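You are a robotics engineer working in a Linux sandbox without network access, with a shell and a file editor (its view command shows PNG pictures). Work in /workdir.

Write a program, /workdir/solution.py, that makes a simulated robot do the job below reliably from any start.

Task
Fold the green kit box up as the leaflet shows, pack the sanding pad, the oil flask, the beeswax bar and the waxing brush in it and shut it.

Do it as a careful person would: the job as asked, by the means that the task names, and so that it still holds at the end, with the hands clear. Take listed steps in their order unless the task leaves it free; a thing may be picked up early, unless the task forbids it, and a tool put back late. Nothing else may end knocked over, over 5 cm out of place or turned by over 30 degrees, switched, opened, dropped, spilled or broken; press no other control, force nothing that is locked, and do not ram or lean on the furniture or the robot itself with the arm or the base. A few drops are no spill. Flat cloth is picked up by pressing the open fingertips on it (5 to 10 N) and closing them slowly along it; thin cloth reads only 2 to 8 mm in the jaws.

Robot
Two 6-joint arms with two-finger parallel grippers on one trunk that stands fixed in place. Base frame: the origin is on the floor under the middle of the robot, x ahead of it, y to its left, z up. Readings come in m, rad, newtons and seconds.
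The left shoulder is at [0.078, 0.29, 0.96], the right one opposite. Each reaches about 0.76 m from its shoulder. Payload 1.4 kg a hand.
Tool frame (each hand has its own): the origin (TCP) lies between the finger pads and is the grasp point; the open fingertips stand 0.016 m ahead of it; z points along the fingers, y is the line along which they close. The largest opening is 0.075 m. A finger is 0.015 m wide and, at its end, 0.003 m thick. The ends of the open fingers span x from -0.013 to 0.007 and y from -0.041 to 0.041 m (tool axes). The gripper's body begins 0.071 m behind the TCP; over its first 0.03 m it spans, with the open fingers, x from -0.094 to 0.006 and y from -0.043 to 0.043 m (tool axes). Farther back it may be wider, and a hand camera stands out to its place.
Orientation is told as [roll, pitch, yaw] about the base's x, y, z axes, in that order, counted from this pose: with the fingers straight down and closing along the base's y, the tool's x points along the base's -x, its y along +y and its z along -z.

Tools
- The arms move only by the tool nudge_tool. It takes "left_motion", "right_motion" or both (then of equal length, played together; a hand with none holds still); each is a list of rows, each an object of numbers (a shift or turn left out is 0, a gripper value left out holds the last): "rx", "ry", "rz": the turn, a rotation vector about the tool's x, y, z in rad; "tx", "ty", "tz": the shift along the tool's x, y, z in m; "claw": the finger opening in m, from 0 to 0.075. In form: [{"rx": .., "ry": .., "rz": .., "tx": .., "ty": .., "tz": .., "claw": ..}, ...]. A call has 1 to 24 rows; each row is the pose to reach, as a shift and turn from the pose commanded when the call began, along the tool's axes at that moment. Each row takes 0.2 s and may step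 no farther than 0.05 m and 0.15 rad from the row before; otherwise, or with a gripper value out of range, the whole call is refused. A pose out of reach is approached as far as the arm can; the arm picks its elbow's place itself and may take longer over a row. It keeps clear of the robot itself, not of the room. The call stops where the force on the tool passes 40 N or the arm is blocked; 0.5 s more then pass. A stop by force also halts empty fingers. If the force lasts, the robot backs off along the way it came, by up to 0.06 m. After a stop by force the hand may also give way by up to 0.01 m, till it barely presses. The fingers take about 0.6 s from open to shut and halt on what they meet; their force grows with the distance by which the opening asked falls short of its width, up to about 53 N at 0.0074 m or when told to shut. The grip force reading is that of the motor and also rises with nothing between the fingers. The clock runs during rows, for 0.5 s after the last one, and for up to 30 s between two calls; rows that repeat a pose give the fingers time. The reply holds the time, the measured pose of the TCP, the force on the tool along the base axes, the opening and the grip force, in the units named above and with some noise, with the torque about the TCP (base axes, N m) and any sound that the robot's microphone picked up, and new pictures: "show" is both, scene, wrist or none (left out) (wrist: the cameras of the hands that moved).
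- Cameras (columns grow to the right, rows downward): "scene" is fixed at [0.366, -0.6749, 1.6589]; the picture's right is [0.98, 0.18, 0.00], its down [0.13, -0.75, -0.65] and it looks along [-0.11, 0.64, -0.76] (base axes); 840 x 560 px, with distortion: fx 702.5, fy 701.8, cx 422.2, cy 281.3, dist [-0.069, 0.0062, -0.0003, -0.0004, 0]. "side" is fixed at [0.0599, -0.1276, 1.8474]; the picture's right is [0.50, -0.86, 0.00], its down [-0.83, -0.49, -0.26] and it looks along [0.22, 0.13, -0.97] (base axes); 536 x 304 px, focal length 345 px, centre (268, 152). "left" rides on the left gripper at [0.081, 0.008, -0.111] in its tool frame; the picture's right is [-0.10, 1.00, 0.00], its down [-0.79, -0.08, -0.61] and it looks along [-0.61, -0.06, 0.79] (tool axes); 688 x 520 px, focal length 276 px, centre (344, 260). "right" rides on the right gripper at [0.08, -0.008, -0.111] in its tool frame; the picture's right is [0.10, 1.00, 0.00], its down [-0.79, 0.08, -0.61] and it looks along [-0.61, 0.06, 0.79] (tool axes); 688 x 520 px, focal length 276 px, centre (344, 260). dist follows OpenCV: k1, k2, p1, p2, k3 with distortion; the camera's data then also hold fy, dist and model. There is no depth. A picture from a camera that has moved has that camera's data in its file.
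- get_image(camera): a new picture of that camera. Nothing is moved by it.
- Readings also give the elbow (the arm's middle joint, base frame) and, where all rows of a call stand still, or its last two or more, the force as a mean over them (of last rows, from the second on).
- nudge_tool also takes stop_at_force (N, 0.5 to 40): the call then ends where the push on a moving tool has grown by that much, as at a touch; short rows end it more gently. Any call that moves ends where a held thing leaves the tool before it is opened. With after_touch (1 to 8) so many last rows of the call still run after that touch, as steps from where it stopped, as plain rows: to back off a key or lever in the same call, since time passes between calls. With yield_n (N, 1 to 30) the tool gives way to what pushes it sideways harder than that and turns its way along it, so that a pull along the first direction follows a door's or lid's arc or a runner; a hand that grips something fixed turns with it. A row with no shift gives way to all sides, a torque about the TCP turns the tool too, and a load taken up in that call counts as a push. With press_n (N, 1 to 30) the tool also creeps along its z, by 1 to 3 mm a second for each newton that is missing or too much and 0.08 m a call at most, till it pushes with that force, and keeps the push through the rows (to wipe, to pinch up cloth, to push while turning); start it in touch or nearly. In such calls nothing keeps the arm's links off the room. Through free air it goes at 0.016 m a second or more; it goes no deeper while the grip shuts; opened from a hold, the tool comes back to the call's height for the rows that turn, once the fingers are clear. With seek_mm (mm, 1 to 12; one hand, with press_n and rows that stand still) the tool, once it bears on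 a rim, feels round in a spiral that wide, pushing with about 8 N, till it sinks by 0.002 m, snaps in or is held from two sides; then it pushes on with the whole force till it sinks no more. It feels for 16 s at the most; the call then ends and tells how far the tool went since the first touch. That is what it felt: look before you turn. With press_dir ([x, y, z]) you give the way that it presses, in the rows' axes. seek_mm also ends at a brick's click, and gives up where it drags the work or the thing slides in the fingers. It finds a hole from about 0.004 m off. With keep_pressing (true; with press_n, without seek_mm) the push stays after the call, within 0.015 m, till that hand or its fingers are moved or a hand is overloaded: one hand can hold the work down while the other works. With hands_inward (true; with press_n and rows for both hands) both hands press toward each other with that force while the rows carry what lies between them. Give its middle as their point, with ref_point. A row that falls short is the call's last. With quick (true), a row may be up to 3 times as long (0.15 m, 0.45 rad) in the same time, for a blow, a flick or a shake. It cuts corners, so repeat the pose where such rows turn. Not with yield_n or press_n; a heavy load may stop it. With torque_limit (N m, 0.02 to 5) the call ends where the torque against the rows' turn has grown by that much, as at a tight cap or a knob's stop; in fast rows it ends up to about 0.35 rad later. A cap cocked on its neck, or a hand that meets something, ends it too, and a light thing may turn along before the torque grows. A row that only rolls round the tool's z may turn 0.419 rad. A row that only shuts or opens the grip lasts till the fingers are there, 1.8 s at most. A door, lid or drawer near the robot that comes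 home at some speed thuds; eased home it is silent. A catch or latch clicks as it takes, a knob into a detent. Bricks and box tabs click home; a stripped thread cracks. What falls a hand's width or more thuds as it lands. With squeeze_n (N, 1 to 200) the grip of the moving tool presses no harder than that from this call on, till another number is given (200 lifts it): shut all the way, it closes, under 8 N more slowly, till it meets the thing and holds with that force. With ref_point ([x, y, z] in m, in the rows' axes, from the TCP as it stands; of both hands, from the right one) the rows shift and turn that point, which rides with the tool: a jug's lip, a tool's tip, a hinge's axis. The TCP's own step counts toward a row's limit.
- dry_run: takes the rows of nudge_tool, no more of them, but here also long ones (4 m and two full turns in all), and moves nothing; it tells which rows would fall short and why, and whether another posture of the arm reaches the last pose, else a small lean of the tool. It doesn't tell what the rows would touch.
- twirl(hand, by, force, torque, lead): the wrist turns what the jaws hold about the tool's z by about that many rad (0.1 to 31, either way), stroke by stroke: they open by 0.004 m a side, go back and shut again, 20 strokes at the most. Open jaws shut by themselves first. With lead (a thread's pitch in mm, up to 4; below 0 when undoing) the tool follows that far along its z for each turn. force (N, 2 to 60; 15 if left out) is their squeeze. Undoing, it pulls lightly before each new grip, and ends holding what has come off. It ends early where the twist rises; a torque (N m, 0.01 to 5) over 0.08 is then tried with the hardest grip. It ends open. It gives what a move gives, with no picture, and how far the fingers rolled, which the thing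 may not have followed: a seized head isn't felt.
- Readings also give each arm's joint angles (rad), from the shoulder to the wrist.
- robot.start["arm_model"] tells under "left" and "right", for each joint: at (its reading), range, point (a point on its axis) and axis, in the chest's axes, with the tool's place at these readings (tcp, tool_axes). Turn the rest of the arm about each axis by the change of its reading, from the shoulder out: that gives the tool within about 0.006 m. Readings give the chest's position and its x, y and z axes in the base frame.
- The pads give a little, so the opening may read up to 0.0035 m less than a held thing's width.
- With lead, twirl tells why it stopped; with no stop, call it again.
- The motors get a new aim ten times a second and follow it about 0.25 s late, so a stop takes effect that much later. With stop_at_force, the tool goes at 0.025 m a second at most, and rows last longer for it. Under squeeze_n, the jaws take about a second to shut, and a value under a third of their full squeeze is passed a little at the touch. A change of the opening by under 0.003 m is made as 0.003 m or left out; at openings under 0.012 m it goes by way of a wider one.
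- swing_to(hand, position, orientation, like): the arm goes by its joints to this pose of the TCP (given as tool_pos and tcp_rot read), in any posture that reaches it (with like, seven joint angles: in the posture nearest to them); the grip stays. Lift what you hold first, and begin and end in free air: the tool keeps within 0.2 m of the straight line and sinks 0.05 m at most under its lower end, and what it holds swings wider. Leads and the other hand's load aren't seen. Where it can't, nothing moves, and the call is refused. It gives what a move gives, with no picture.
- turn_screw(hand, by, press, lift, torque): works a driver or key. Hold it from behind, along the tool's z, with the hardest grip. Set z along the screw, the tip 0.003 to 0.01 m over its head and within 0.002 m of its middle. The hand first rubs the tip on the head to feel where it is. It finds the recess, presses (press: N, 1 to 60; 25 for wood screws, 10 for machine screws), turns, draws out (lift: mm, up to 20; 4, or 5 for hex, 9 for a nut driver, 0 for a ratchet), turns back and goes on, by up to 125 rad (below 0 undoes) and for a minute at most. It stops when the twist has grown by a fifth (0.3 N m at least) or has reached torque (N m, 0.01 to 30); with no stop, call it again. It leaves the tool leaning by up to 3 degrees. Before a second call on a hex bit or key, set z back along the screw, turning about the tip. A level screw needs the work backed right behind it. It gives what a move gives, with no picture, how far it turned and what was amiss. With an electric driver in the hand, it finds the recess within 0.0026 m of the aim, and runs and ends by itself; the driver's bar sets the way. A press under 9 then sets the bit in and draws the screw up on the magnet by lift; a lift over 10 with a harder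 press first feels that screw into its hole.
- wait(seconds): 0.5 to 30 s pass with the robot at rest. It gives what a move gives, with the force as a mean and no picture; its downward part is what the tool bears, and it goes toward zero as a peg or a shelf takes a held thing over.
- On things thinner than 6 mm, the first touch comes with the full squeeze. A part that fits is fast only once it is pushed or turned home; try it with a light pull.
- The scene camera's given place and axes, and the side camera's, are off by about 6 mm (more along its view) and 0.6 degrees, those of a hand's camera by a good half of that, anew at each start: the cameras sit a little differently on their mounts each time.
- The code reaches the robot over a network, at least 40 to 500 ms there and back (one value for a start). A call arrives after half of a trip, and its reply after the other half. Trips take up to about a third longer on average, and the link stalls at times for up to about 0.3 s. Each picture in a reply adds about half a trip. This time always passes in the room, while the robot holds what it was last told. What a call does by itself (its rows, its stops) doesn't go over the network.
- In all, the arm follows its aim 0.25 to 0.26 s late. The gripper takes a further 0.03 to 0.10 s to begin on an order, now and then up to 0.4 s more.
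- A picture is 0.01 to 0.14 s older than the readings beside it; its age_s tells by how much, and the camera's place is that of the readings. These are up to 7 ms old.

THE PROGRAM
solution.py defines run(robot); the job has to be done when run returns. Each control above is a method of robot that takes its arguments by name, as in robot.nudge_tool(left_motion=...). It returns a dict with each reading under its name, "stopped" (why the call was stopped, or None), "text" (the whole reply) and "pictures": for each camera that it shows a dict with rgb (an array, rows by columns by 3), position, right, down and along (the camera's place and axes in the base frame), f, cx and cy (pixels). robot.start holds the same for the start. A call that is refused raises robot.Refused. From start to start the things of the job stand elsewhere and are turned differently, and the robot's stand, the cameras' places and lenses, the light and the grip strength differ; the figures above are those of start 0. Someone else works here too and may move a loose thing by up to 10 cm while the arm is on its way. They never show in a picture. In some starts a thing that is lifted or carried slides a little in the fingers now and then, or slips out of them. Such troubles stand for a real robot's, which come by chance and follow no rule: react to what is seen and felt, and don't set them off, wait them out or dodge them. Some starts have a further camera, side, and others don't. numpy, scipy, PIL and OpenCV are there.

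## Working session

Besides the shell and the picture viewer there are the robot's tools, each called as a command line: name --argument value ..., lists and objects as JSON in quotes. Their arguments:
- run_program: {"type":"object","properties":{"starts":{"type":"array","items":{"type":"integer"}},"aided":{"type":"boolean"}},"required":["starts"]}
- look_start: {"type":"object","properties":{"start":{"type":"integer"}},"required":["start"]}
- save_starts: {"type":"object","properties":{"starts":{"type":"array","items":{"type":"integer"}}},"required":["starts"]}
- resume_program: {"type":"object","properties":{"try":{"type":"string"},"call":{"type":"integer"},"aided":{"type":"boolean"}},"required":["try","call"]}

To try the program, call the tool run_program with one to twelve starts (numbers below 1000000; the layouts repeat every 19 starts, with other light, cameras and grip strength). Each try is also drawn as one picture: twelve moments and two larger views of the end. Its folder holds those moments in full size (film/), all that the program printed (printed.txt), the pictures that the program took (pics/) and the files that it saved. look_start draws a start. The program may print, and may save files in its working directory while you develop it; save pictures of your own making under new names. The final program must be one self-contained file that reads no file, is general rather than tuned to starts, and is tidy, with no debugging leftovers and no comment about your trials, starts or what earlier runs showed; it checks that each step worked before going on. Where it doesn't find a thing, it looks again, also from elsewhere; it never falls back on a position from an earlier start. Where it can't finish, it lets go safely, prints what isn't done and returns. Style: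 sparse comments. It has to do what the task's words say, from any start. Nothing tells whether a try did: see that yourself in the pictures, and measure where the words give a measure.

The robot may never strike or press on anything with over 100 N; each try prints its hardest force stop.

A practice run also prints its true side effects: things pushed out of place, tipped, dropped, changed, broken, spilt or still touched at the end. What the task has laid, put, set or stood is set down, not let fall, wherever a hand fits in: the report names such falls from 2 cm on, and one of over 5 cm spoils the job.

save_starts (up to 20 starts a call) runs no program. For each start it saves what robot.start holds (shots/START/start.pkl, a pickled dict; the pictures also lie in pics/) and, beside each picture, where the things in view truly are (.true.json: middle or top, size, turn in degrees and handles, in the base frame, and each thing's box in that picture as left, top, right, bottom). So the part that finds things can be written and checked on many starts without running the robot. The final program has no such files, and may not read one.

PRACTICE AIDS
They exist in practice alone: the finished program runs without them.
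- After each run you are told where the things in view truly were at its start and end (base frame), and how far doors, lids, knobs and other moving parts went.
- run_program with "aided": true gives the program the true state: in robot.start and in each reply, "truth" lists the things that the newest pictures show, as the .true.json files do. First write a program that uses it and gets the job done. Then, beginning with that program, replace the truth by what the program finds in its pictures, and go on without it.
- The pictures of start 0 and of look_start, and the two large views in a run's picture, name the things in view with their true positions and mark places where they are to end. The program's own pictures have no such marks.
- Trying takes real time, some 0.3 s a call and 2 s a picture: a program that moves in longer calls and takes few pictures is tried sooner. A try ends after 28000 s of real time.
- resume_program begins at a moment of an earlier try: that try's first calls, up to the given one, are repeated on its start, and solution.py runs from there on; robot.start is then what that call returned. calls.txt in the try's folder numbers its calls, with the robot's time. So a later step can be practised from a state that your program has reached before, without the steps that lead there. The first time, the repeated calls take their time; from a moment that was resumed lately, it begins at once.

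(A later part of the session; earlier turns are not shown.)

```bash
cd /workdir; cat src/rig.py
```

```text
# ---------------------------------------------------------------- moving
HOPELESS = 60


class Trouble(Exception):
    pass


class Setback(Trouble):
    pass


class Step:
    """A pose of the hand, with its opening, the force that it pushes with, and the box as it then stands.

    Where the work can give way in one direction only, that is its normal, and load is the force expected along it.
    The fingers may touch the work for the exempt length from their tips.
    """

    def __init__(self, T, claw=None, push=np.zeros(3), point=(0, 0, TIP_Z), box=None, normal=None, load=0.0, exempt=0.05):
        self.T, self.claw, self.push, self.point, self.box = T, claw, push, point, box
        self.normal, self.load, self.exempt = normal, load, exempt


def tip_of(T):
    return apply(T, (0, 0, TIP_Z))


def stand_gap(spheres):
    return gaps_to_block(spheres[:-5], np.eye(4), (-0.3, -0.5, 0), (0.15, 0.5, 0.89)).min() - 0.026


def other(hand):
    return HANDS[hand == 'left']


class Rig:
    def __init__(self, robot):
        self.robot, self.reply = robot, robot.start
        self.arms = {hand: Arm(hand, robot.start) for hand in HANDS}
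        self.sight = Sight(self.arms, robot.start['pictures'])
        self.leaflet = frame(p=(2, 0, 0))
        self.span = self.carrying = self.wanted = None
        self.items = {}
        self.sounds = []
        self.holder = self.holding = self.held = None
        self.worker, self.tries = 'right', 0
        self.dice = np.random.default_rng(0)

    def note(self, reply):
        self.reply = reply
        for arm in self.arms.values():
            arm.read(reply)
        self.sounds += [word for word in ('click', 'thud') if word in reply['text']]

    @property
    def box(self):
        return self.sight.box

    def pictures(self, *cameras):
        out = []
        for name in cameras:
            if name in HANDS or name in self.sight.mounts:
                data = self.robot.get_image(camera=name)['pictures'][name]
                if name in HANDS:
                    self.arms[name].q = ik(name, cam_pose(data) @ inv(self.arms[name].mount))[0]
                out.append(self.sight.prepare(name, data))
                if self.carrying:
                    out[-1].hide(self.sight.camera(name), np.c_[apply(self.arms[self.carrying[0]].pose, self.carrying[1]), np.full(len(self.carrying[1]), 0.022)], 0)
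                if name in HANDS and name != self.holder:
                    self.sight.drift(name)
                    self.sight.see_fingers(out[-1])
        return out

    def look(self, *cameras):
        """Brings the estimate up to date; False if the box isn't seen where it should be."""
        return max(self.sight.fit(picture) for picture in self.pictures(*cameras)) > 0.6

    def send(self, paths, rest=0, **options):
        """Plays the steps of one or both hands."""
        count = max(map(len, paths.values())) + rest
        rows, first = [], {hand: self.arms[hand].cmd for hand in paths}
        last = first
        for i in range(count):
            steps = {hand: path[min(i, len(path) - 1)] for hand, path in paths.items()}
            goal = {hand: self.arms[hand].command(step) for hand, step in steps.items()}
            parts = max(len(line(last[hand], goal[hand], 0.048, 0.145)) for hand in paths)
            rows += [{hand: (between(last[hand], goal[hand], (j + 1) / parts), steps[hand].claw) for hand in paths} for j in range(parts)]
            last = goal
        for k in range(0, len(rows), 24):
            motions = {hand + '_motion': self.arms[hand].rows([row[hand] for row in rows[k:k + 24]]) for hand in paths}
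            try:
                reply = self.robot.nudge_tool(**motions, **options)
            except self.robot.Refused as why:
                for arm in self.arms.values():
                    arm.resync(self.reply)
                raise Setback(why)
            self.note(reply)
            if reply['stopped']:
                for arm in self.arms.values():
                    arm.resync(reply)
                if 'left the tool' in reply['stopped'] and not self.carrying:
                    return self.send({**({self.holder: [self.holding]} if self.holder else {}), **{hand: path[-1:] for hand, path in paths.items()}}, 1, **options)
                self.holder = None
                raise Setback(reply['stopped'])
            short = re.search(r'(\w+) hand out of reach.*?row (\d+).*?short by ([\d.]+) m and ([\d.]+) rad', reply['text'])
            if short:
                end = k + int(short[2]) - 1
                for hand in paths:
                    A, B = rows[end - 1][hand][0] if end else first[hand], rows[end][hand][0]
                    whole = np.linalg.norm(B[:3, 3] - A[:3, 3]) + 0.2 * np.linalg.norm(logm(A[:3, :3].T @ B[:3, :3]))
                    self.arms[hand].cmd = between(B, A, min(1.0, (float(short[3]) + 0.2 * float(short[4])) / (whole + 1e-9)) * (hand == short[1]))
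                raise Setback(f'the {short[1]} hand fell short of a pose')
        for hand in paths:
            if np.linalg.norm(tip_of(self.arms[hand].pose) - tip_of(self.arms[hand].goal)) > 0.04:
                raise Setback(f'the {hand} hand did not go where it was told')

    def reset(self, hand):
        """Gives the arm's aim anew, as a pose in the room."""
        position, turned = self.reply[hand + '_tool_pos'], self.reply[hand + '_tcp_rot']
        try:
            reply = self.robot.swing_to(hand=hand, position=list(position), orientation=list(turned), like=list(self.reply[hand + '_joint angles']))
        except self.robot.Refused:
            return
        for name in HANDS if reply['stopped'] else [hand]:
            self.arms[name].resync(reply if reply['stopped'] else self.reply)
        self.note(reply)

    def withdraw(self, hand, by=0.04, claw=None):
        """Draws the hand up and back."""
        T = self.arms[hand].goal
        way = unit(EZ - T[:3, 2])
        self.send({hand: [Step(self.raised(hand, shifted(T, d * way), 0), claw) for d in np.arange(1, 4) * by / 3]})

    def rise(self, hand):
        """Lets go and lifts the hand straight up."""
        arm, self.carrying = self.arms[hand], None
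        with suppress(Setback):
            self.send({hand: [Step(arm.goal, max(0.03, arm.width + 0.012))]}, rest=2, squeeze_n=200)
            self.ease(hand, [Step(self.raised(hand, arm.goal, height)) for height in (0.02, 0.04, 0.06, 0.08)], rows=2)
        self.reset(hand)

    def clear(self):
        """Takes both hands away from the work, whatever they were at."""
        order = sorted(HANDS, key=lambda hand: hand == self.holder)
        self.holder, self.carrying, self.wanted, self.sight.tipped = None, None, None, False
        for hand in order:
            arm = self.arms[hand]
            arm.bias, arm.fade, arm.aim = np.zeros(6), np.zeros(6), arm.q
            with suppress(Setback):
                self.send({hand: [Step(arm.goal, arm.width + 0.012 if arm.width > 0.002 else None)]}, rest=2, squeeze_n=200)
                self.withdraw(hand, 0.06)
        for hand in order:
            for _ in range(3):
                with suppress(Setback):
                    self.reset(hand)
                    self.travel(hand, home_pose(hand))
                    break

    def move(self, hand, T, claw=None, step=0.03, **options):
        self.send({hand: [Step(P, claw) for P in line(self.arms[hand].goal, T, step)]}, **options)

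    def follow(self, hand, steps, limit=14.0, gain=0.7, patience=0):
        """Goes step by step against a load, making up for what the soft joints fall short. With patience, a step that lags is repeated harder."""
        arm = self.arms[hand]
        free, extra = arm.bias, 0.0
        for step in steps:
            aim = apply(step.T, step.point)
            way = unit(aim - apply(arm.goal, step.point) + 1e-9) if step.normal is None else step.normal
            for left in range(patience, -1, -1):
                if step.normal is not None:
                    force = np.clip(0.7 * step.load + extra, 0, limit)
                    arm.bias = free + arm.yielding(arm.q, force * way, step.point)
                self.send({hand: [step]})
                self.trace(hand, step)
                behind, give = (aim - apply(arm.pose, step.point)) @ way, arm.yielding(arm.q, way, step.point)
                more = gain * behind / (give ** 2 @ STIFFNESS)
                again = left and behind > 0.004
                boost = max(0.0, 0.8 - more) if again else 0.0
                if step.normal is None:
                    arm.bias = arm.bias + boost * give
                    again = arm.make_up(gain, limit) and again
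                else:
                    extra, again = force - 0.7 * step.load + more + boost, again and force < limit
                if not again:
                    break

    def trace(self, hand, step):
        pass

    def ease(self, hand, steps, rows=5):
        """Goes through the steps while giving up what follow has made up."""
        arm = self.arms[hand]
        arm.fade = arm.bias / rows
        self.send({hand: steps}, rest=max(0, rows - len(steps)))
        arm.bias, arm.fade = np.zeros(6), np.zeros(6)

    # ------------------------------------------------------------ choosing how to hold the hand
    def spheres(self, hand):
        """Where the arm is, and where it is told to be."""
        arm = self.arms[hand]
        return arm_spheres(hand, arm.pose, arm.width, arm.q), arm_spheres(hand, arm.cmd, arm.width, ik(hand, arm.cmd)[0])

    def step_spheres(self, hand, step, q):
        arm = self.arms[hand]
        width = arm.width if step.claw is None else step.claw
        real, force = arm_spheres(hand, step.T, width, q), step.push + (0 if step.normal is None else step.load * step.normal)
        if not force.any():
            return real, real, 0.0
        offsets = arm.yielding(q, force, step.point)
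        overload = arm.overload(q, offsets)
        aim = q + offsets / max(1.0, overload)
        beyond = np.maximum(np.maximum(Q_LOW - aim, aim - Q_HIGH), 0).max()
        return real, arm_spheres(hand, fk(hand, aim), width, aim), (max(0, overload - 0.8) / 0.25) ** 2 + (beyond / 0.05) ** 2

    def swept(self, hand, steps):
        real, told, _ = zip(*(self.step_spheres(hand, step, self.arms[hand].joints_for(step.T)[0]) for step in steps))
        return np.vstack(real), np.vstack(told)

    def reach_cost(self, hand, T):
        q, short = self.arms[hand].joints_for(T)
        over = np.maximum(np.maximum(Q_LOW - q, q - Q_HIGH) + rad(12), 0) / rad(6)
        return (over ** 4).sum() + (max(0, short + 0.04) / 0.018) ** 4, q

    def room_cost(self, hand, step, q, rival, free=False):
        """How near the arm comes to the furniture, the work, the other arm and its own strength; free: the fingertips count too."""
        S, told, strain = self.step_spheres(hand, step, q)
        box = step.box or self.box
        want = np.clip(0.2 * SETBACK - 0.006, 0.015 if free else -1, 0.025)
        near = (SETBACK > step.exempt) | free
        gaps = {'table': (S[:, 2] - S[:, 3] - TABLE - want)[near],
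                'leaflet': gaps_to_block(S, self.leaflet, (0, -0.2, 0), (0.05, 0.23, 0.31)) - np.maximum(want, 0.004),
                'stand': 2 * min(stand_gap(S), stand_gap(told) - 0.004),
                'box': (box.gaps(S) - want * 0.7)[near],
                'items': self.item_gaps(S) - np.maximum(want * 0.7, 0.002)}
        if rival:
            gaps['arm'] = min(gaps_between(S, rival[0]).min() - 0.016, gaps_between(told, rival[1]).min() - 0.026)
        if free and self.carrying and self.carrying[0] == hand:
            load = np.c_[apply(step.T, self.carrying[1]), np.full(len(self.carrying[1]), 0.015)]
            gaps['load'] = np.minimum(box.gaps(load), self.item_gaps(load))
        self.tight = {name: np.min(gap) for name, gap in gaps.items()}
        return strain + sum((max(0, -gap) / 0.006) ** 3 for gap in self.tight.values())

    def item_gaps(self, spheres):
        return np.min([np.ones(len(spheres))] + [gaps_to_block(spheres, F, ITEMS[name].low, ITEMS[name].high)
                                                 for name, F in self.items.items() if name != self.wanted], 0)

    def cost(self, hand, steps, rival, ceiling=np.inf, free=False):
        reach = [self.reach_cost(hand, step.T) for step in steps]
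        worst = max(c for c, _ in reach) + sum(np.abs(a[1] - b[1]).max() > 2.5 for a, b in zip(reach, reach[1:])) * 100
        room = 0.0
        for step, (_, q) in zip(steps, reach):
            if worst + room >= ceiling:
                break
            room = max(room, self.room_cost(hand, step, q, rival, free))
        return worst + room

    def choose(self, hand, options, steps_of, rival=None, ceiling=HOPELESS, free=False):
        """Of (dislike, option) pairs, the option whose steps are best in reach and clear, and its cost."""
        best, pick = ceiling, None
        for dislike, option in sorted(options, key=lambda pair: pair[0]):
            if dislike >= best:
                break
            cost = dislike + self.cost(hand, steps_of(option), rival, best - dislike, free)
            if cost < best:
                best, pick = cost, option
        return pick, best

    # ------------------------------------------------------------ through free air
    def joint_path(self, hand, poses):
        arm = self.arms[hand]
        qs = [arm.joints_for(T)[0] for T in poses]
        out = []
        for a, b in zip(qs, qs[1:]):
            count = int(np.abs(b - a).max() / 0.11) + 1
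            out += [arm.true_pose(a + (b - a) * (i + 1) / count, np.zeros(6)) for i in range(count)]
        return out

    def raised(self, hand, T, height):
        """The pose lifted till the fingertips are that high over the table, drawn in as far as the reach needs."""
        T = shifted(T, EZ * max(0, TABLE + height - apply(T, (0, 0, TIP_Z))[2]))
        inward = unit((BASES[hand] - T[:3, 3]) * [1, 1, 0])
        for _ in range(12):
            q, short = self.arms[hand].joints_for(T)
            if short < -0.01:
                break
            T = shifted(T, 0.01 * inward)
        return self.arms[hand].true_pose(np.clip(q, Q_LOW + 0.04, Q_HIGH - 0.04), np.zeros(6))

    def route(self, hand, T, claw):
        """The clearest of some ways to the pose: out from where the hand is, over, and in."""
        arm, rival = self.arms[hand], self.spheres(other(hand))
        here, best = arm.goal, (np.inf, None)
        ways = [(height * 8 + 0.7 * by_home + 6 * (out + into), height, by_home, out, into)
                for height, by_home, out, into in product((0.08, 0.12, 0.17, 0.23, 0.28), (0, 1, 2), (0, 0.05), (0, 0.05))]
        for dislike, height, by_home, out, into in sorted(ways):
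            if dislike >= best[0] or best[0] < 3:
                break
            start, end = here @ frame(p=-out * EZ), T @ frame(p=-into * EZ)
            top, over = self.raised(hand, start, height), self.raised(hand, end, height)
            via = [self.raised(hand, home_pose(hand), height)] * (by_home == 2) + [self.raised(hand, between(top, over, 0.5) @ frame(p=-0.1 * EZ), height)] * (by_home == 1)
            leaving = self.joint_path(hand, [here] + line(here, start, 0.025) + line(start, top, 0.025))
            coming = self.joint_path(hand, [top] + via + line(over, end, 0.025) + line(end, T, 0.025))
            steps = [Step(P) for P in leaving] + [Step(P, claw) for P in coming]
            cost = dislike
            for step in steps:
                free = min(np.linalg.norm(tip_of(step.T) - tip_of(P)) for P in (here, T)) > 0.045
                cost = max(cost, dislike + self.room_cost(hand, step, arm.joints_for(step.T)[0], rival, free) * (1 if free else 0.3))
                if cost >= best[0]:
                    break
            else:
                best = cost, steps
        return best

    def park(self, hand):
        if np.linalg.norm(self.arms[hand].goal - home_pose(hand)) > 0.05:
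            self.travel(hand, home_pose(hand))

    def travel(self, hand, T, claw=None):
        self.travel_cost, steps = self.route(hand, T, claw)
        self.send({hand: thinned(self.arms[hand].goal, steps) + [Step(T, claw)]})


def thinned(T, steps):
    """The steps without those that lie close to the one before."""
    out = []
    for step in steps:
        if len(line(T, step.T, 0.015, 0.06)) > 1:
            out.append(step)
            T = step.T
    return out


def home_pose(hand):
    return frame(DOWN, (0.32, 0.41 if hand == 'left' else -0.38, TABLE + 0.19))
```

```bash
cd /workdir; cat src/job.py src/place.py src/p1.py src/p2.py; cat mk.sh
```

```text
# ---------------------------------------------------------------- the job
ON_BASE = [('base', spot) for spot in ((0, -0.03), (0, 0.03), (0, -0.05), (0, 0.05), (0, 0), (0.04, 0), (-0.04, 0))]
ON_LID = [('lid', spot) for spot in ((0.02, 0), (0, 0), (0.02, 0.03), (0.02, -0.03), (0.05, 0), (-0.015, 0))]
ON_RIM = [('wall top', (0.0035, along)) for along in (0, 0.04, -0.04, 0.07, -0.07)]
ON_FLAT = [('lid', (0.09, 0)), ('lid', (0.04, 0))] + ON_BASE


def any_angle(name, top=130, least=-12):
    return [{name: angle} for angle in range(least, top, 3)]


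def total(rig, names):
    return sum(rig.box.angles[name] for name in names)


def persist(rig, what, done, action, check, tries=6):
    """Repeats an action till the check shows that it has worked."""
    for rig.tries in range(tries):
        if done():
            return
        try:
            action()
        except Setback as why:
            say('SETBACK', why)
            rig.clear()
        check()
    if not done():
        raise Trouble(f'could not {what}')


def fold_panel(rig, name, top, enough, places, holds):
    def action():
        if rig.box.angles[name] < 9:
            peel(rig, [name], places, holds)
        else:
            fold_over(rig, name, top + 3 * max(0, rig.tries - 1), places, holds)
    persist(rig, 'fold the ' + name, lambda: rig.box.angles[name] > enough, action, lambda: inspect(rig, [any_angle(name)]), 8)


def far_first(rig, part):
    return sorted((f'left {part}', f'right {part}'), key=lambda name: -rig.box.frames[name][0, 3])


def get_ready(rig):
    pictures = [rig.sight.prepare(name, data) for name, data in rig.robot.start['pictures'].items()]
    if find_box(rig, pictures) < 0.6:
        seek_box(rig)
    rig.leaflet = find_leaflet(rig, pictures)
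    for hand in HANDS:
        rig.travel(hand, home_pose(hand))
    rig.look('scene', 'side')
    for hand in HANDS:
        calibrate(rig, hand)
        if hand == 'right':
            find_items(rig, ITEMS)
        rig.travel(hand, home_pose(hand))
    ys = np.r_[rim(rig.box)[:, 1], [F[1, 3] for F in rig.items.values()]]
    rig.span = ys.min(), ys.max()


def lift_inner_wall(rig):
    persist(rig, 'lift the inner wall', lambda: total(rig, FRONT) > 9, lambda: peel(rig, FRONT[1:], [0, 0.012, -0.012], ON_BASE),
            lambda: inspect(rig, [[{'wall top': angle / 3, 'inner wall': angle * 2 / 3} for angle in range(-6, 50, 3)]]))


def fold_sides(rig):
    for name in far_first(rig, 'side'):
        fold_panel(rig, name, 143, 73, [0, 0.03, -0.03, 0.055, -0.055], ON_BASE)


def fold_ears(rig, end):
    for name in far_first(rig, end + ' ear')[::-1]:
        persist(rig, 'fold the ' + name, lambda: rig.box.angles[name] > 76, lambda: fold_ear(rig, name, ON_FLAT), lambda: inspect(rig, [any_angle(name, least=-39)]), 4)


def fold_front(rig):
    shapes = [dict(zip(FRONT, angles)) for angles in product(range(0, 91, 10), (8, 25, 45), range(15, 100, 12))] + [{name: LOCKED[name] for name in FRONT}]

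    def check():
        if 'click' not in rig.sounds:
            inspect(rig, [shapes, any_angle('left front ear', 140, 45), any_angle('right front ear', 140, 45)])
    lift_inner_wall(rig)
    persist(rig, 'fold the front wall', lambda: total(rig, FRONT) > 262, lambda: roll_front(rig, ON_BASE), check, 5)


def fold_back(rig):
    def action():
        if rig.box.angles['flap'] < 9:
            peel(rig, ['flap'], [0, 0.03, -0.03, 0.05, -0.05], ON_BASE)
        else:
            raise_back(rig, ON_BASE)
    persist(rig, 'raise the back wall', lambda: rig.box.angles['back wall'] > 9, action, lambda: inspect(rig, [any_angle('back wall', 60), any_angle('flap', 60)]))


def fold_lid(rig):
    for name in far_first(rig, 'wing'):
        fold_panel(rig, name, 168, 84, [0, 0.015, -0.015], ON_LID)
    rig.mark('wings')
    fold_panel(rig, 'flap', 100, 42, [0, 0.02, -0.02, 0.045, -0.045], ON_LID)
    let_go(rig)
    for hand in HANDS:
        rig.travel(hand, home_pose(hand))
    inspect(rig, [any_angle('back wall', 60)])


def shut_box(rig):
    shapes = [{'back wall': wall, 'lid': lid, 'flap': 57} for wall, lid in product(range(15, 80, 8), range(0, 70, 8))]
    shapes += [{**SHUT, 'lid': lid} for lid in range(70, 93, 3)]
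    persist(rig, 'shut the lid', lambda: total(rig, ('back wall', 'lid')) > 175, lambda: shut_lid(rig, ON_RIM),
            lambda: inspect(rig, [shapes], lambda picture, box: support(picture, box) + coverage(picture, box) / 1e-4), 4)
    rig.clear()


# ---------------------------------------------------------------- laying the blank straight
def rim(box, names=NAMES):
    """Points along the cut edges, as spheres just over the table."""
    pts = np.vstack([apply(box.frames[name], EDGE_AT[EDGE_PANEL == NAMES.index(name)]) for name in names])
    return np.c_[pts[:, :2], np.full(len(pts), TABLE + 0.009), np.zeros(len(pts))]


def slid(start, goal, share):
    middle = frame(p=(0, -0.06, 0))
    return between(start @ middle, goal @ middle, share) @ inv(middle)


def best_place(rig):
    """The pose, clear of the things around, in which both arms get at the blank best; None if it lies well enough."""
    start, own = rig.box.pose, rig.box.moved(np.eye(4))
    edge, wall = rig.leaflet[0, 3] - DEPTH, rig.leaflet[0, 3]
    facing = np.sign(start[0, 0])
    parts = [(rim(own, names)[::3], room) for names, room in ((['flap'], 0.05), (['inner wall'], 0.035), (['left wing', 'right wing'], 0.025))]
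    whole = rim(own)[::2]

    def at(pose, spheres):
        return np.c_[apply(pose, spheres[:, :3])[:, :2], spheres[:, 2:]]

    def awkward(pose):
        x, y = pose[0, 3], pose[1, 3] * facing
        least = 0.125 if rig.box.angles['front wall'] > 45 else 0.06
        return ((deg(np.arcsin(pose[1, 0])) / 5) ** 2 + (max(0, abs(x - 0.395) - 0.01) / 0.02) ** 2 + (max(0, y - 0.15) / 0.04) ** 2 + max(0, least - y) / 0.012
                + (max(0, edge + 0.115 - x) / 0.008) ** 2 + (max(0, x + 0.18 - wall) / 0.008) ** 2)

    def clearances(spheres):
        return np.array([gaps_to_block(spheres, F, ITEMS[name].low, ITEMS[name].high).min() for name, F in rig.items.items()])

    def crowded(pose):
        cost = sum(4 * (max(0, 1 - rig.item_gaps(at(pose, pts)).min() / room)) ** 2 for pts, room in parts)
        count = int(np.linalg.norm(at(pose, whole) - at(start, whole), axis=1).max() / 0.012) + 1
        path = np.vstack([at(slid(start, pose, t), whole) for t in np.arange(1, count + 1) / count])
        beyond = max(0, path[:, 1].max() - rig.span[1], path[:, 0].max() - max(wall - 0.01, at(start, whole)[:, 0].max()))
        bumps = np.maximum(0, np.minimum(0.012, clearances(at(start, whole))) - clearances(path))
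        return cost + (beyond / 0.01) ** 2 + ((bumps / 0.0015) ** 2).sum()

    poses = [frame(turn(EZ, 90 - 90 * facing + yaw), (x, start[1, 3] + dy, TABLE))
             for yaw, x, dy in product((0, 4, -4, 8, -8, 13, -13), np.arange(0.34, 0.47, 0.0125), np.arange(-0.105, 0.11, 0.015))]
    best, pick = awkward(start) + crowded(start) - 2.5, None
    for dislike, pose in sorted(((awkward(pose) + 5 * np.linalg.norm(pose[:3, 3] - start[:3, 3]), pose) for pose in poses), key=lambda pair: pair[0]):
        if dislike >= best:
            break
        best, pick = min((best, pick), (dislike + crowded(pose), pose), key=lambda pair: pair[0])
    return pick


def slide(rig, goal):
    """Takes a standing wall between the jaws and draws the box over the table by it."""
    def held(option, share, claw=0.0, lift=0.0):
        name, along, lean, flip = option
        now = rig.box.moved(slid(rig.box.pose, goal, share))
        F = now.frames[name]
        R = tool(F[:3, :3] @ turn(EZ, lean) @ -EX, y=flip * F[:3, 2])
        return Step(shifted(at_point(R, apply(F, (0.028, along, 0.0035 * (name == 'front wall'))), (0.002, 0, TIP_Z)), lift * EZ), claw, box=now)

    walls = [name for name in ('front wall', 'left side', 'right side') if rig.box.angles[name] > 65]
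    options = [((along / 0.04) ** 2 + (lean / 22) ** 2 + rig.tries * rig.dice.random(), (name, along, lean, flip))
               for name, along, lean, flip in product(walls, (0, 0.035, -0.035), (0, 15, -15, 28, -28), (1, -1))]
    plans = {hand: rig.choose(hand, options, lambda o: [held(o, share, 0.032, lift) for share in (0, 1) for lift in (0, 0.03)],
                              rig.swept(other(hand), [Step(home_pose(other(hand)))])) for hand in HANDS}
    hand = rig.worker = min(HANDS, key=lambda hand: plans[hand][1])
    option = plans[hand][0]
    if option is None:
        raise Setback('no way to shift the box')
    rig.planned(hand, 'slide it', option, plans[hand][1], lambda o: [held(o, t) for t in (0, 1)])
    rig.park(other(hand))
    approach(rig, hand, lambda: held(option, 0, lift=0.04).T, 0.032)
    rig.follow(hand, [held(option, 0, 0.032, lift) for lift in (0.015, 0)], limit=2)
    rig.send({hand: [held(option, 0, claw) for claw in (0.022, 0.014, 0.007, 0)]}, rest=1, squeeze_n=200)
    count = len(line(held(option, 0).T, held(option, 1).T, 0.008, 0.03))
    rig.send({hand: [held(option, share, lift=0.004) for share in np.linspace(0, 1, count + 1)]})
    rig.follow(hand, [held(option, 1)], limit=2)
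    rig.trace(hand, held(option, 1))
    rig.ease(hand, [held(option, 1, 0.032, lift) for lift in (0, 0, 0, 0.012, 0.03, 0.055)], rows=6)
    rig.sight.x[Sight.BOX:Sight.BOX + 3] = goal[0, 3], goal[1, 3], np.arctan2(goal[1, 0], goal[0, 0])


def square_up(rig):
    for rig.tries in range(2):
        goal = best_place(rig)
        if goal is None:
            return
        say('GOAL', goal[:2, 3] * 1000, deg(np.arctan2(goal[1, 0], goal[0, 0])).round(), rig.status())
        let_go(rig)
        try:
            slide(rig, goal)
        except Setback as why:
            say('SETBACK', why)
            rig.clear()
        rig.sight.loosen(0.01)
        if not rig.look('scene', rig.worker):
            seek_box(rig)
        if rig.box.angles['front wall'] < 65:
            inspect(rig, [any_angle('left side', 100, 50), any_angle('right side', 100, 50)])

STAGES=[('cal',lambda g: g.blind or get_ready(g)),('peeled',lift_inner_wall),('sides',fold_sides),('square',lambda g:(square_up(g),fold_sides(g))),('frontears',lambda g:fold_ears(g,'front')),('tray',fold_front),('square2',square_up),('backears',lambda g:fold_ears(g,'back')),
        ('back',fold_back),('folded',fold_lid),('packed',pack),('shut',shut_box)]
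def stages(g,first,last):
    names=[n for n,_ in STAGES]
    for n,f in STAGES[names.index(first):names.index(last)+1]:
        for left in (2,1,0):
            try: f(g); break
            except Setback as why:
                say('SETBACK in stage', why); g.clear()
                if not left: raise
        g.mark(n)
def play(g): stages(g,'cal','shut')
def play(g): stages(g,'cal','square')
#!/bin/bash
cd /workdir; for f in kin arm box geo eye items rig survey fold place $(ls src | grep -E '^(pack|shut|job)\.py' | sed 's/.py//' | awk '{a[$0]=1} END{split("pack shut job",o); for(i=1;i<4;i++) if(a[o[i]]) print o[i]}') dev "$@"; do cat src/$f.py; done > solution.py; python3 -m py_compile solution.py
```

```bash
cd /workdir; cat src/arm.py src/box.py src/survey.py
```

```text
# ---------------------------------------------------------------- true arm pose from the readings
FRICTION = np.array([4.5, 12.0, 10.0, 7.5, 7.5, 7.0]) / 1000
STIFFNESS = np.array([75.0, 75.0, 80.0, 14.0, 12.0, 10.0])
BACKLASH = np.array([3.4, 0.7, 0.3, 0.3, 0.8, 0.7]) / 1000
# joint offsets, sag per N m, base turn and shift, camera turn and shift
PRIOR_MEAN = np.r_[np.zeros(6), 0.001, 0.001, 0.01, 0.01, np.zeros(12)]
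PRIOR_SD = np.r_[[0.015] * 3, [0.045] * 3, 0.001, 0.0015, 0.005, 0.008, [0.006] * 3, [0.003] * 3, [0.005] * 3, [0.003] * 3]
TIP_Z = 0.016


def gravity_torques(hand, q):
    T, pts, axes = chain(hand, q)
    mass = np.array([1.47, 0.98, 0.47, 0.4, 0.9])
    at = np.array([(pts[1] + pts[2]) / 2, (pts[2] + pts[3]) / 2, pts[3], pts[4], apply(T, [-0.044, 0, -0.11])])
    out = []
    for j in range(1, 5):
        lever = mass[j - 1:] @ (at[j - 1:] - pts[j])
        out.append(9.81 * (lever[0] * axes[j][1] - lever[1] * axes[j][0]))
    return np.array(out)


class Arm:
    def __init__(self, hand, start):
        self.hand = hand
        self.x = PRIOR_MEAN.copy()
        self.mount = inv(read_pose(start, hand)) @ cam_pose(start['pictures'][hand])
        self.resync(start)
        self.read(start)

    def resync(self, reply):
        self.cmd = read_pose(reply, self.hand)
        self.aim = self.spring = ik(self.hand, self.cmd)[0]
        self.way, self.bias, self.fade, self.strain = np.zeros((4, 6))

    def read(self, reply):
        self.q = ik(self.hand, read_pose(reply, self.hand))[0]
        self.lag = np.tanh((ik(self.hand, self.cmd)[0] - self.q) / 0.004)
        self.width = reply[self.hand + '_width']
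        self.grip = reply[self.hand + '_grip_force']
        self.force = np.array(reply.get(self.hand + '_mean force', reply[self.hand + '_wrist_force']))

    def true_pose(self, q, lag, x=None, load=None):
        x = self.x if x is None else x
        load = gravity_torques(self.hand, q) if load is None else load
        return frame(expm(x[10:13]), x[13:16]) @ fk(self.hand, q + x[:6] + np.r_[0, x[6:10] * load, 0] - BACKLASH * lag)

    def camera_mount(self, x=None):
        x = self.x if x is None else x
        return self.mount @ frame(expm(x[16:19]), x[19:22])

    @property
    def pose(self):
        return self.true_pose(self.q, self.lag)

    @property
    def goal(self):
        return self.true_pose(self.aim, np.zeros(6))

    def joints_for(self, T):
        x = self.x
        q, short = ik(self.hand, inv(frame(expm(x[10:13]), x[13:16])) @ T)
        return q - x[:6] - np.r_[0, x[6:10] * gravity_torques(self.hand, q), 0], short

    def command(self, step):
        """The pose to command so that the soft joints come to the step's pose, or push from there with its force."""
        q, short = self.joints_for(step.T)
        if short > 0.02 or (q < Q_LOW - 0.15).any() or (q > Q_HIGH + 0.15).any():
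            raise Setback(f'a pose is out of the {self.hand} arm\'s reach')
        self.bias = np.where(np.abs(self.bias) > np.abs(self.fade), self.bias - self.fade, 0)
        offsets = self.bias + self.yielding(q, step.push, step.point)
        offsets = offsets / max(1.0, self.overload(q, offsets))
        spring, self.strain = q + offsets, offsets * STIFFNESS
        self.way = np.clip(self.way + (spring - self.spring) / 0.004, -1, 1)
        self.aim, self.spring = q, spring
        return fk(self.hand, np.clip(spring + (FRICTION + BACKLASH) * self.way, Q_LOW, Q_HIGH))

    def overload(self, q, offsets):
        """Above 1, the arm would lag its aim so far that it counts as blocked."""
        lag = jacobian(self.hand, q) @ offsets
        return max(np.abs(offsets).max() / 0.166, np.linalg.norm(lag[:3]) / 0.112, np.linalg.norm(lag[3:]) / 0.31)

    def yielding(self, q, force, point):
        return self.levers(q, point) @ force / STIFFNESS

    def levers(self, q, point=(0, 0, TIP_Z)):
        T, pts, axes = chain(self.hand, q)
        return np.cross(axes, apply(T, point) - pts)

    def load(self, offsets):
        """The force at the fingertips that goes with these deflections of the joints."""
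        return np.linalg.lstsq(self.levers(self.q) / (FRICTION * STIFFNESS)[:, None], offsets / FRICTION, rcond=None)[0]

    def make_up(self, gain, limit):
        """Aims farther by what the joints fall short; False once that takes the limit's force."""
        self.bias = self.bias + gain * (self.aim - self.q + BACKLASH * self.lag)
        share = np.linalg.norm(self.load(self.bias)) / limit
        self.bias /= max(1.0, share)
        return share < 1

    def rows(self, targets):
        out = []
        for T, claw in targets:
            D = inv(self.cmd) @ T
            out.append(dict(zip(('tx', 'ty', 'tz', 'rx', 'ry', 'rz'), map(float, np.r_[D[:3, 3], logm(D[:3, :3])]))))
            if claw is not None:
                out[-1]['claw'] = float(np.clip(claw, 0, OPEN))
        self.cmd = targets[-1][0]
        return out


def between(A, B, t):
    return frame(A[:3, :3] @ expm(logm(A[:3, :3].T @ B[:3, :3]) * t), A[:3, 3] + (B[:3, 3] - A[:3, 3]) * t)


def line(A, B, step=0.03, turn=0.12):
    n = int(max(np.linalg.norm(B[:3, 3] - A[:3, 3]) / step, np.linalg.norm(logm(A[:3, :3].T @ B[:3, :3])) / turn)) + 1
    return [between(A, B, (i + 1) / n) for i in range(n)]


def tool(z, x=None, y=None):
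    """Tool axes with z along z and with x or y as near as can be to the given way."""
    z = unit(z)
    x = np.cross(y, z) if x is None else np.asarray(x, float)
    x = unit(x - z * (x @ z))
    return np.c_[x, np.cross(z, x), z]


def at_point(R, point, own=(0, 0, TIP_Z)):
    """The tool pose with axes R that puts the hand's own point at the given point."""
    return frame(R, np.asarray(point, float) - R @ np.asarray(own, float))


# ---------------------------------------------------------------- the box
# Flat, in mm: the base's middle is the origin, the front wall lies toward +y and the lid toward -y.
TABLE = 0.74
CARD = 0.003


def panel_table():
    """For each panel: its parent, a point of its crease, the way it runs from there, and its outline."""
    def rect(x0, x1, y0, y1):
        return [(x0, y0), (x1, y0), (x1, y1), (x0, y1)]
    wing = [(87.1, -134), (96, -136), (105.5, -142.3), (114.5, -152.8), (123.3, -166.5), (131.8, -183), (131.8, -242.4), (87.1, -259.5)]
    ear = [(95, 70.8), (142.6, 70.8), (142.6, 112), (132.7, 131), (95, 131)]
    table = {
        'base': (None, (0, 0), (1, 0), rect(-91.5, 91.5, -74.1, 74.1)),
        'front wall': ('base', (0, 74.1), (0, 1), rect(-92.8, 92.8, 74.1, 127)),
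        'wall top': ('front wall', (0, 127), (0, 1), rect(-88.8, 88.8, 127, 134)),
        'inner wall': ('wall top', (0, 134), (0, 1), [(-88.6, 134), (88.6, 134), (85.3, 186), (-85.3, 186)]),
        'back wall': ('base', (0, -74.1), (0, -1), rect(-91.8, 91.8, -127.1, -74.1)),
        'lid': ('back wall', (0, -127.1), (0, -1), rect(-87.3, 87.3, -264.9, -127.1)),
        'flap': ('lid', (0, -264.9), (0, -1), [(-82, -264.9), (82, -264.9), (71.5, -309.4), (-71.5, -309.4)])}
    for s, name in ((1, 'left'), (-1, 'right')):
        table[name + ' side'] = ('base', (91.5 * s, 0), (s, 0), rect(91.5 * s, 144.6 * s, -72.2, 72.2))
        table[name + ' wing'] = ('lid', (87.1 * s, -212), (s, 0), [(x * s, y) for x, y in wing])
        for t, end in ((1, 'front'), (-1, 'back')):
            table[f'{name} {end} ear'] = (name + ' side', (118.8 * s, 70.8 * t), (0, t), [(x * s, y * t) for x, y in ear])
    return table


class Panel:
    """Its own frame lies in the crease, x running out along the card and z out of its inner face."""

    def __init__(self, parent, pivot, out, outline):
        self.parent = parent
        self.flat = frame(np.c_[[*out, 0], [-out[1], out[0], 0], EZ], np.r_[pivot, 1.5] / 1000)
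        self.outline = apply(inv(self.flat), np.c_[outline, np.full(len(outline), 1.5)] / 1000)
        self.low, self.high = self.outline.min(0) - EZ * CARD / 2, self.outline.max(0) + EZ * CARD / 2
        self.length, self.width = self.high[0], self.high[1] - self.low[1]


PANELS = {name: Panel(*entry) for name, entry in panel_table().items()}
LINKS = {name: inv(PANELS[p.parent].flat) @ p.flat if p.parent else p.flat for name, p in PANELS.items()}


def bend(angle):
    c, s = np.cos(rad(angle)), np.sin(rad(angle))
    return frame([[c, 0, -s], [0, 1, 0], [s, 0, c]])


def kept_angle(angle):
    """What a crease keeps of a fold."""
    return max(0.0, 0.56 * (angle - 12), 0.65 * angle - 14.4)


class Box:
    def __init__(self, pose, angles=None):
        self.pose, self.angles = pose, dict(angles or dict.fromkeys(PANELS, 0.0))
        self.frames = {}
        for name, panel in PANELS.items():
            self.frames[name] = self.frames.get(panel.parent, pose) @ LINKS[name] @ bend(self.angles[name])

    def folded(self, angles):
        return Box(self.pose, {**self.angles, **angles})

    def moved(self, pose):
        return Box(pose, self.angles)

    def crease(self, name):
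        return self.frames[PANELS[name].parent] @ LINKS[name]

    def gaps(self, spheres, names=PANELS):
        out = np.full(len(spheres), 1.0)
        for name in names:
            F, panel = self.frames[name], PANELS[name]
            p = (spheres[:, :3] - F[:3, 3]) @ F[:3, :3]
            out = np.minimum(out, np.linalg.norm(p - np.clip(p, panel.low, panel.high), axis=1))
        return out - spheres[:, 3]


# ---------------------------------------------------------------- getting to know the place
ALL_CAMERAS = ('scene', 'side') + HANDS
DEPTH = 0.375  # of the table, in front of the leaflet


def find_box(rig, pictures):
    sight = rig.sight
    sight.locate([(picture, sight.camera(picture.camera)) for picture in pictures])
    return max([sight.fit(picture) for picture in sorted(pictures, key=lambda picture: picture.camera in HANDS)])


def seek_box(rig):
    rig.clear()
    for spot in ((0.4, 0.15), (0.4, 0), (0.45, 0.25)):
        if find_box(rig, rig.pictures(*ALL_CAMERAS)) > 0.6:
            return
        look_at(rig, 'left', (*spot, TABLE))
    raise Trouble('the box is not to be seen')


def find_leaflet(rig, pictures):
    """The pose of the leaflet, from the line along which table turns into paper; just behind the blank if that isn't seen."""
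    cell, length = 0.004, 105
    near = rig.box.pose[0, 3] + 0.05
    grid = np.stack(np.meshgrid(np.arange(0, 0.3, cell), np.arange(-0.45, 0.45, cell), [0], indexing='ij'), -1)[:, :, 0]
    best = (0.08, frame(turn(EY, 33), (rim(rig.box)[:, 0].max() + 0.02, rig.box.pose[1, 3], TABLE)))
    for yaw in range(-12, 13):
        F = frame(turn(EZ, yaw), (near, rig.box.pose[1, 3], TABLE))
        votes, weights = 0, 0.2
        for picture in pictures:
            uv = picture.project(rig.sight.camera(picture.camera), apply(F, grid.reshape(-1, 3))).reshape(*grid.shape[:2], 2)
            red, green, blue = (sample(picture.rgb[..., i], uv) + 5 for i in range(3))
            pale, clear = blue / np.maximum(red, green), sample(picture.clear, uv)
            weight = clear[4:] * clear[:-4] * (1 if picture.camera == 'scene' else 0.3)
            votes += weight * np.clip(np.minimum(np.log(blue[4:] / blue[:-4]), 2 * (pale[4:] - pale[:-4])), -0.1, 0.3)
            weights += weight
        score = cv2.blur(votes / weights, (length, 3), borderType=cv2.BORDER_CONSTANT) * (1 - grid[2:-2, :, 0])
        i, j = np.unravel_index(score.argmax(), score.shape)
        if score[i, j] > best[0]:
            best = score[i, j], frame(turn(EZ, yaw) @ turn(EY, 33), apply(F, grid[i + 2, j]))
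    return best[1]


def viewing(hand, target, option, aside=-0.01):
    swing, lean, roll, distance = option
    way = BASES[hand] - target
    R = turn(EZ, deg(np.arctan2(way[1], way[0])) + swing) @ turn(EY, lean) @ turn(EZ, 180 - swing + roll) @ DOWN
    return at_point(R, target, (aside, 0, distance))


def look_at(rig, hand, target, poorness=lambda C: 0.0, distances=(0.08, 0.12, 0.17)):
    """Brings the hand's camera over the target, where its view is the least poor."""
    arm, options = rig.arms[hand], []
    for option in product((0, 35, -35), (0, 17, 34, 50), (0, 40, -40, 80, -80), distances):
        T = viewing(hand, np.array(target), option, 0.02)
        if rig.reach_cost(hand, T)[0] < 3:
            effort = 4 * np.linalg.norm(T[:3, 3] - arm.pose[:3, 3]) + 0.4 * np.linalg.norm(logm(T[:3, :3].T @ arm.pose[:3, :3]))
            options.append((effort + poorness(T @ arm.camera_mount()) + rig.tries * rig.dice.random(), T))
    T, _ = rig.choose(hand, options, lambda T: [Step(T, OPEN)], rig.spheres(other(hand)), free=True)
    if T is not None:
        rig.travel(hand, T, OPEN)


def look_at_folds(rig, hand, names, before):
    """Goes to where the edges in the picture tell most about these folds, away from the places that it has looked from."""
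    box, lens, rival = rig.box, rig.sight.lenses[hand], rig.spheres(other(hand))[0]
    moved = [name for name in NAMES if set(names) & set(lineage(name))]

    def poorness(C):
        pts, _, across, owner = visible_edges(lens, C, box, moved)
        rays = (pts - C[:3, 3])[:, None] * np.linspace(0.2, 1, 9)[:, None] + C[:3, 3]
        free = gaps_between(np.c_[rays.reshape(-1, 3), np.full(rays.size // 3, 0.015)], rival).reshape(-1, 9).min(1) > 0
        shifts = edge_slopes(lens, C, box, pts, across, owner, False)[free][:, [8 + NAMES.index(name) for name in names]]
        telling = np.minimum(1, (2 * shifts) ** 2).sum(0).min()
        return 30 / (2 + telling) + sum(6 * np.exp(-(np.linalg.norm(C[:3, 3] - place) / 0.08) ** 2) for place in before)
    look_at(rig, hand, np.mean([apply(box.frames[name], PANELS[name].outline.mean(0)) for name in names], 0), poorness, (0.07, 0.11))


def inspect(rig, choices, judge=support, sure=4.5):
    """Measures some folds, from further places till the pictures leave no doubt. Each choice is a list of guesses."""
    names, seen, before, hand = [name for guesses in choices for name in guesses[0]], [], [], rig.worker
    for left in (3, 2, 1, 0):
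        rig.sight.loosen(0.002)
        pictures = rig.sight.aligned(rig.pictures(hand, *([] if seen else ['scene'])), names)
        seen += pictures
        margin = min([rig.sight.decide(seen, guesses, judge) for guesses in choices]) if seen else 0
        if margin > sure or not left:
            break
        before.append(rig.sight.camera(hand)[:3, 3])
        if left == 2 and not seen:
            seek_box(rig)
        if left == 1 and not rig.holder:
            hand = other(hand)
        look_at_folds(rig, hand, names, before)
    for picture in pictures:
        rig.sight.fit(picture)
    rig.checked(choices, margin, len(before))


def see_items(rig, hand, names):
    """Notes and gives the poses of those items that the hand's camera shows well from where it is."""
    picture = rig.pictures(hand)[0]
    rig.sight.fit(picture)
    eye = rig.sight.camera(hand)[:3, 3]
    found = {name: pose for name, (fit, pose) in spot_items(rig.sight, picture, names).items()
             if fit > 0.42 and np.linalg.norm(eye - pose[:3, 3]) < min(0.42, 1.45 * (eye[2] - TABLE))}
    rig.items.update(found)
    rig.spotted(found, hand)
    return found


def find_items(rig, names):
    """Looks for the items from near by: where they last were, where the fixed cameras show them, then all over the table."""
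    missing = list(names)

    def spots():
        yield from (rig.items[name][:3, 3] for name in list(missing) if name in missing and name in rig.items)
        yield np.array([0.42, -0.2, TABLE])
        for hand in HANDS:
            rig.travel(hand, home_pose(hand))
        for picture in rig.pictures('scene', 'side'):
            yield from (pose[:3, 3] for name, (_, pose) in spot_items(rig.sight, picture, list(missing)).items() if name in missing)
        yield rig.box.pose[:3, 3]
        yield from (np.array([x, y, TABLE]) for y, x in product((-0.25, -0.05, 0.15, -0.42, 0.35), (0.62, 0.3, 0.46)))

    if rig.items:
        for name in see_items(rig, rig.worker, missing):
            missing.remove(name)
    for spot in spots() if missing else ():
        hand = HANDS[int(spot[1] < 0.05)]
        if hand != rig.worker:
            rig.travel(rig.worker, home_pose(rig.worker))
        rig.worker = hand
        look_at(rig, hand, spot, lambda C: 20 * (1 + unit(spot - C[:3, 3])[2]) + 20 * abs(C[2, 3] - TABLE - 0.26))
        for name in see_items(rig, hand, missing):
            missing.remove(name)
        if not missing:
            return
    if missing:
        raise Trouble('could not find the ' + ', the '.join(missing))


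def calibrate(rig, hand):
    """The hand looks at the blank in several postures, which shows how far its readings are off."""
    s = 1 if hand == 'left' else -1
    for spot, wish in (((0, -0.03), (0, 0, 0)), ((0, -0.08), (-50 * s, 35, -70 * s)), ((0, -0.03), (0, 35, 0)), ((0, 0), (55 * s, 35, 80 * s)), ((0, -0.03), (0, 12, 95 * s))):
        target = apply(rig.box.pose, (*spot, 0))
        options = [(((np.array(change) / (25, 10, 25, 0.03)) ** 2).sum(), np.r_[wish, 0.11] + change)
                   for change in product((0, 25, -25), (0, 10, 20), (0, 25, -25), (0, 0.04))]
        option, _ = rig.choose(hand, options, lambda o: [Step(viewing(hand, target, o), OPEN)], rig.spheres(other(hand)), 12, True)
        if option is not None:
            rig.travel(hand, viewing(hand, target, option), OPEN)
            rig.look(hand)
```

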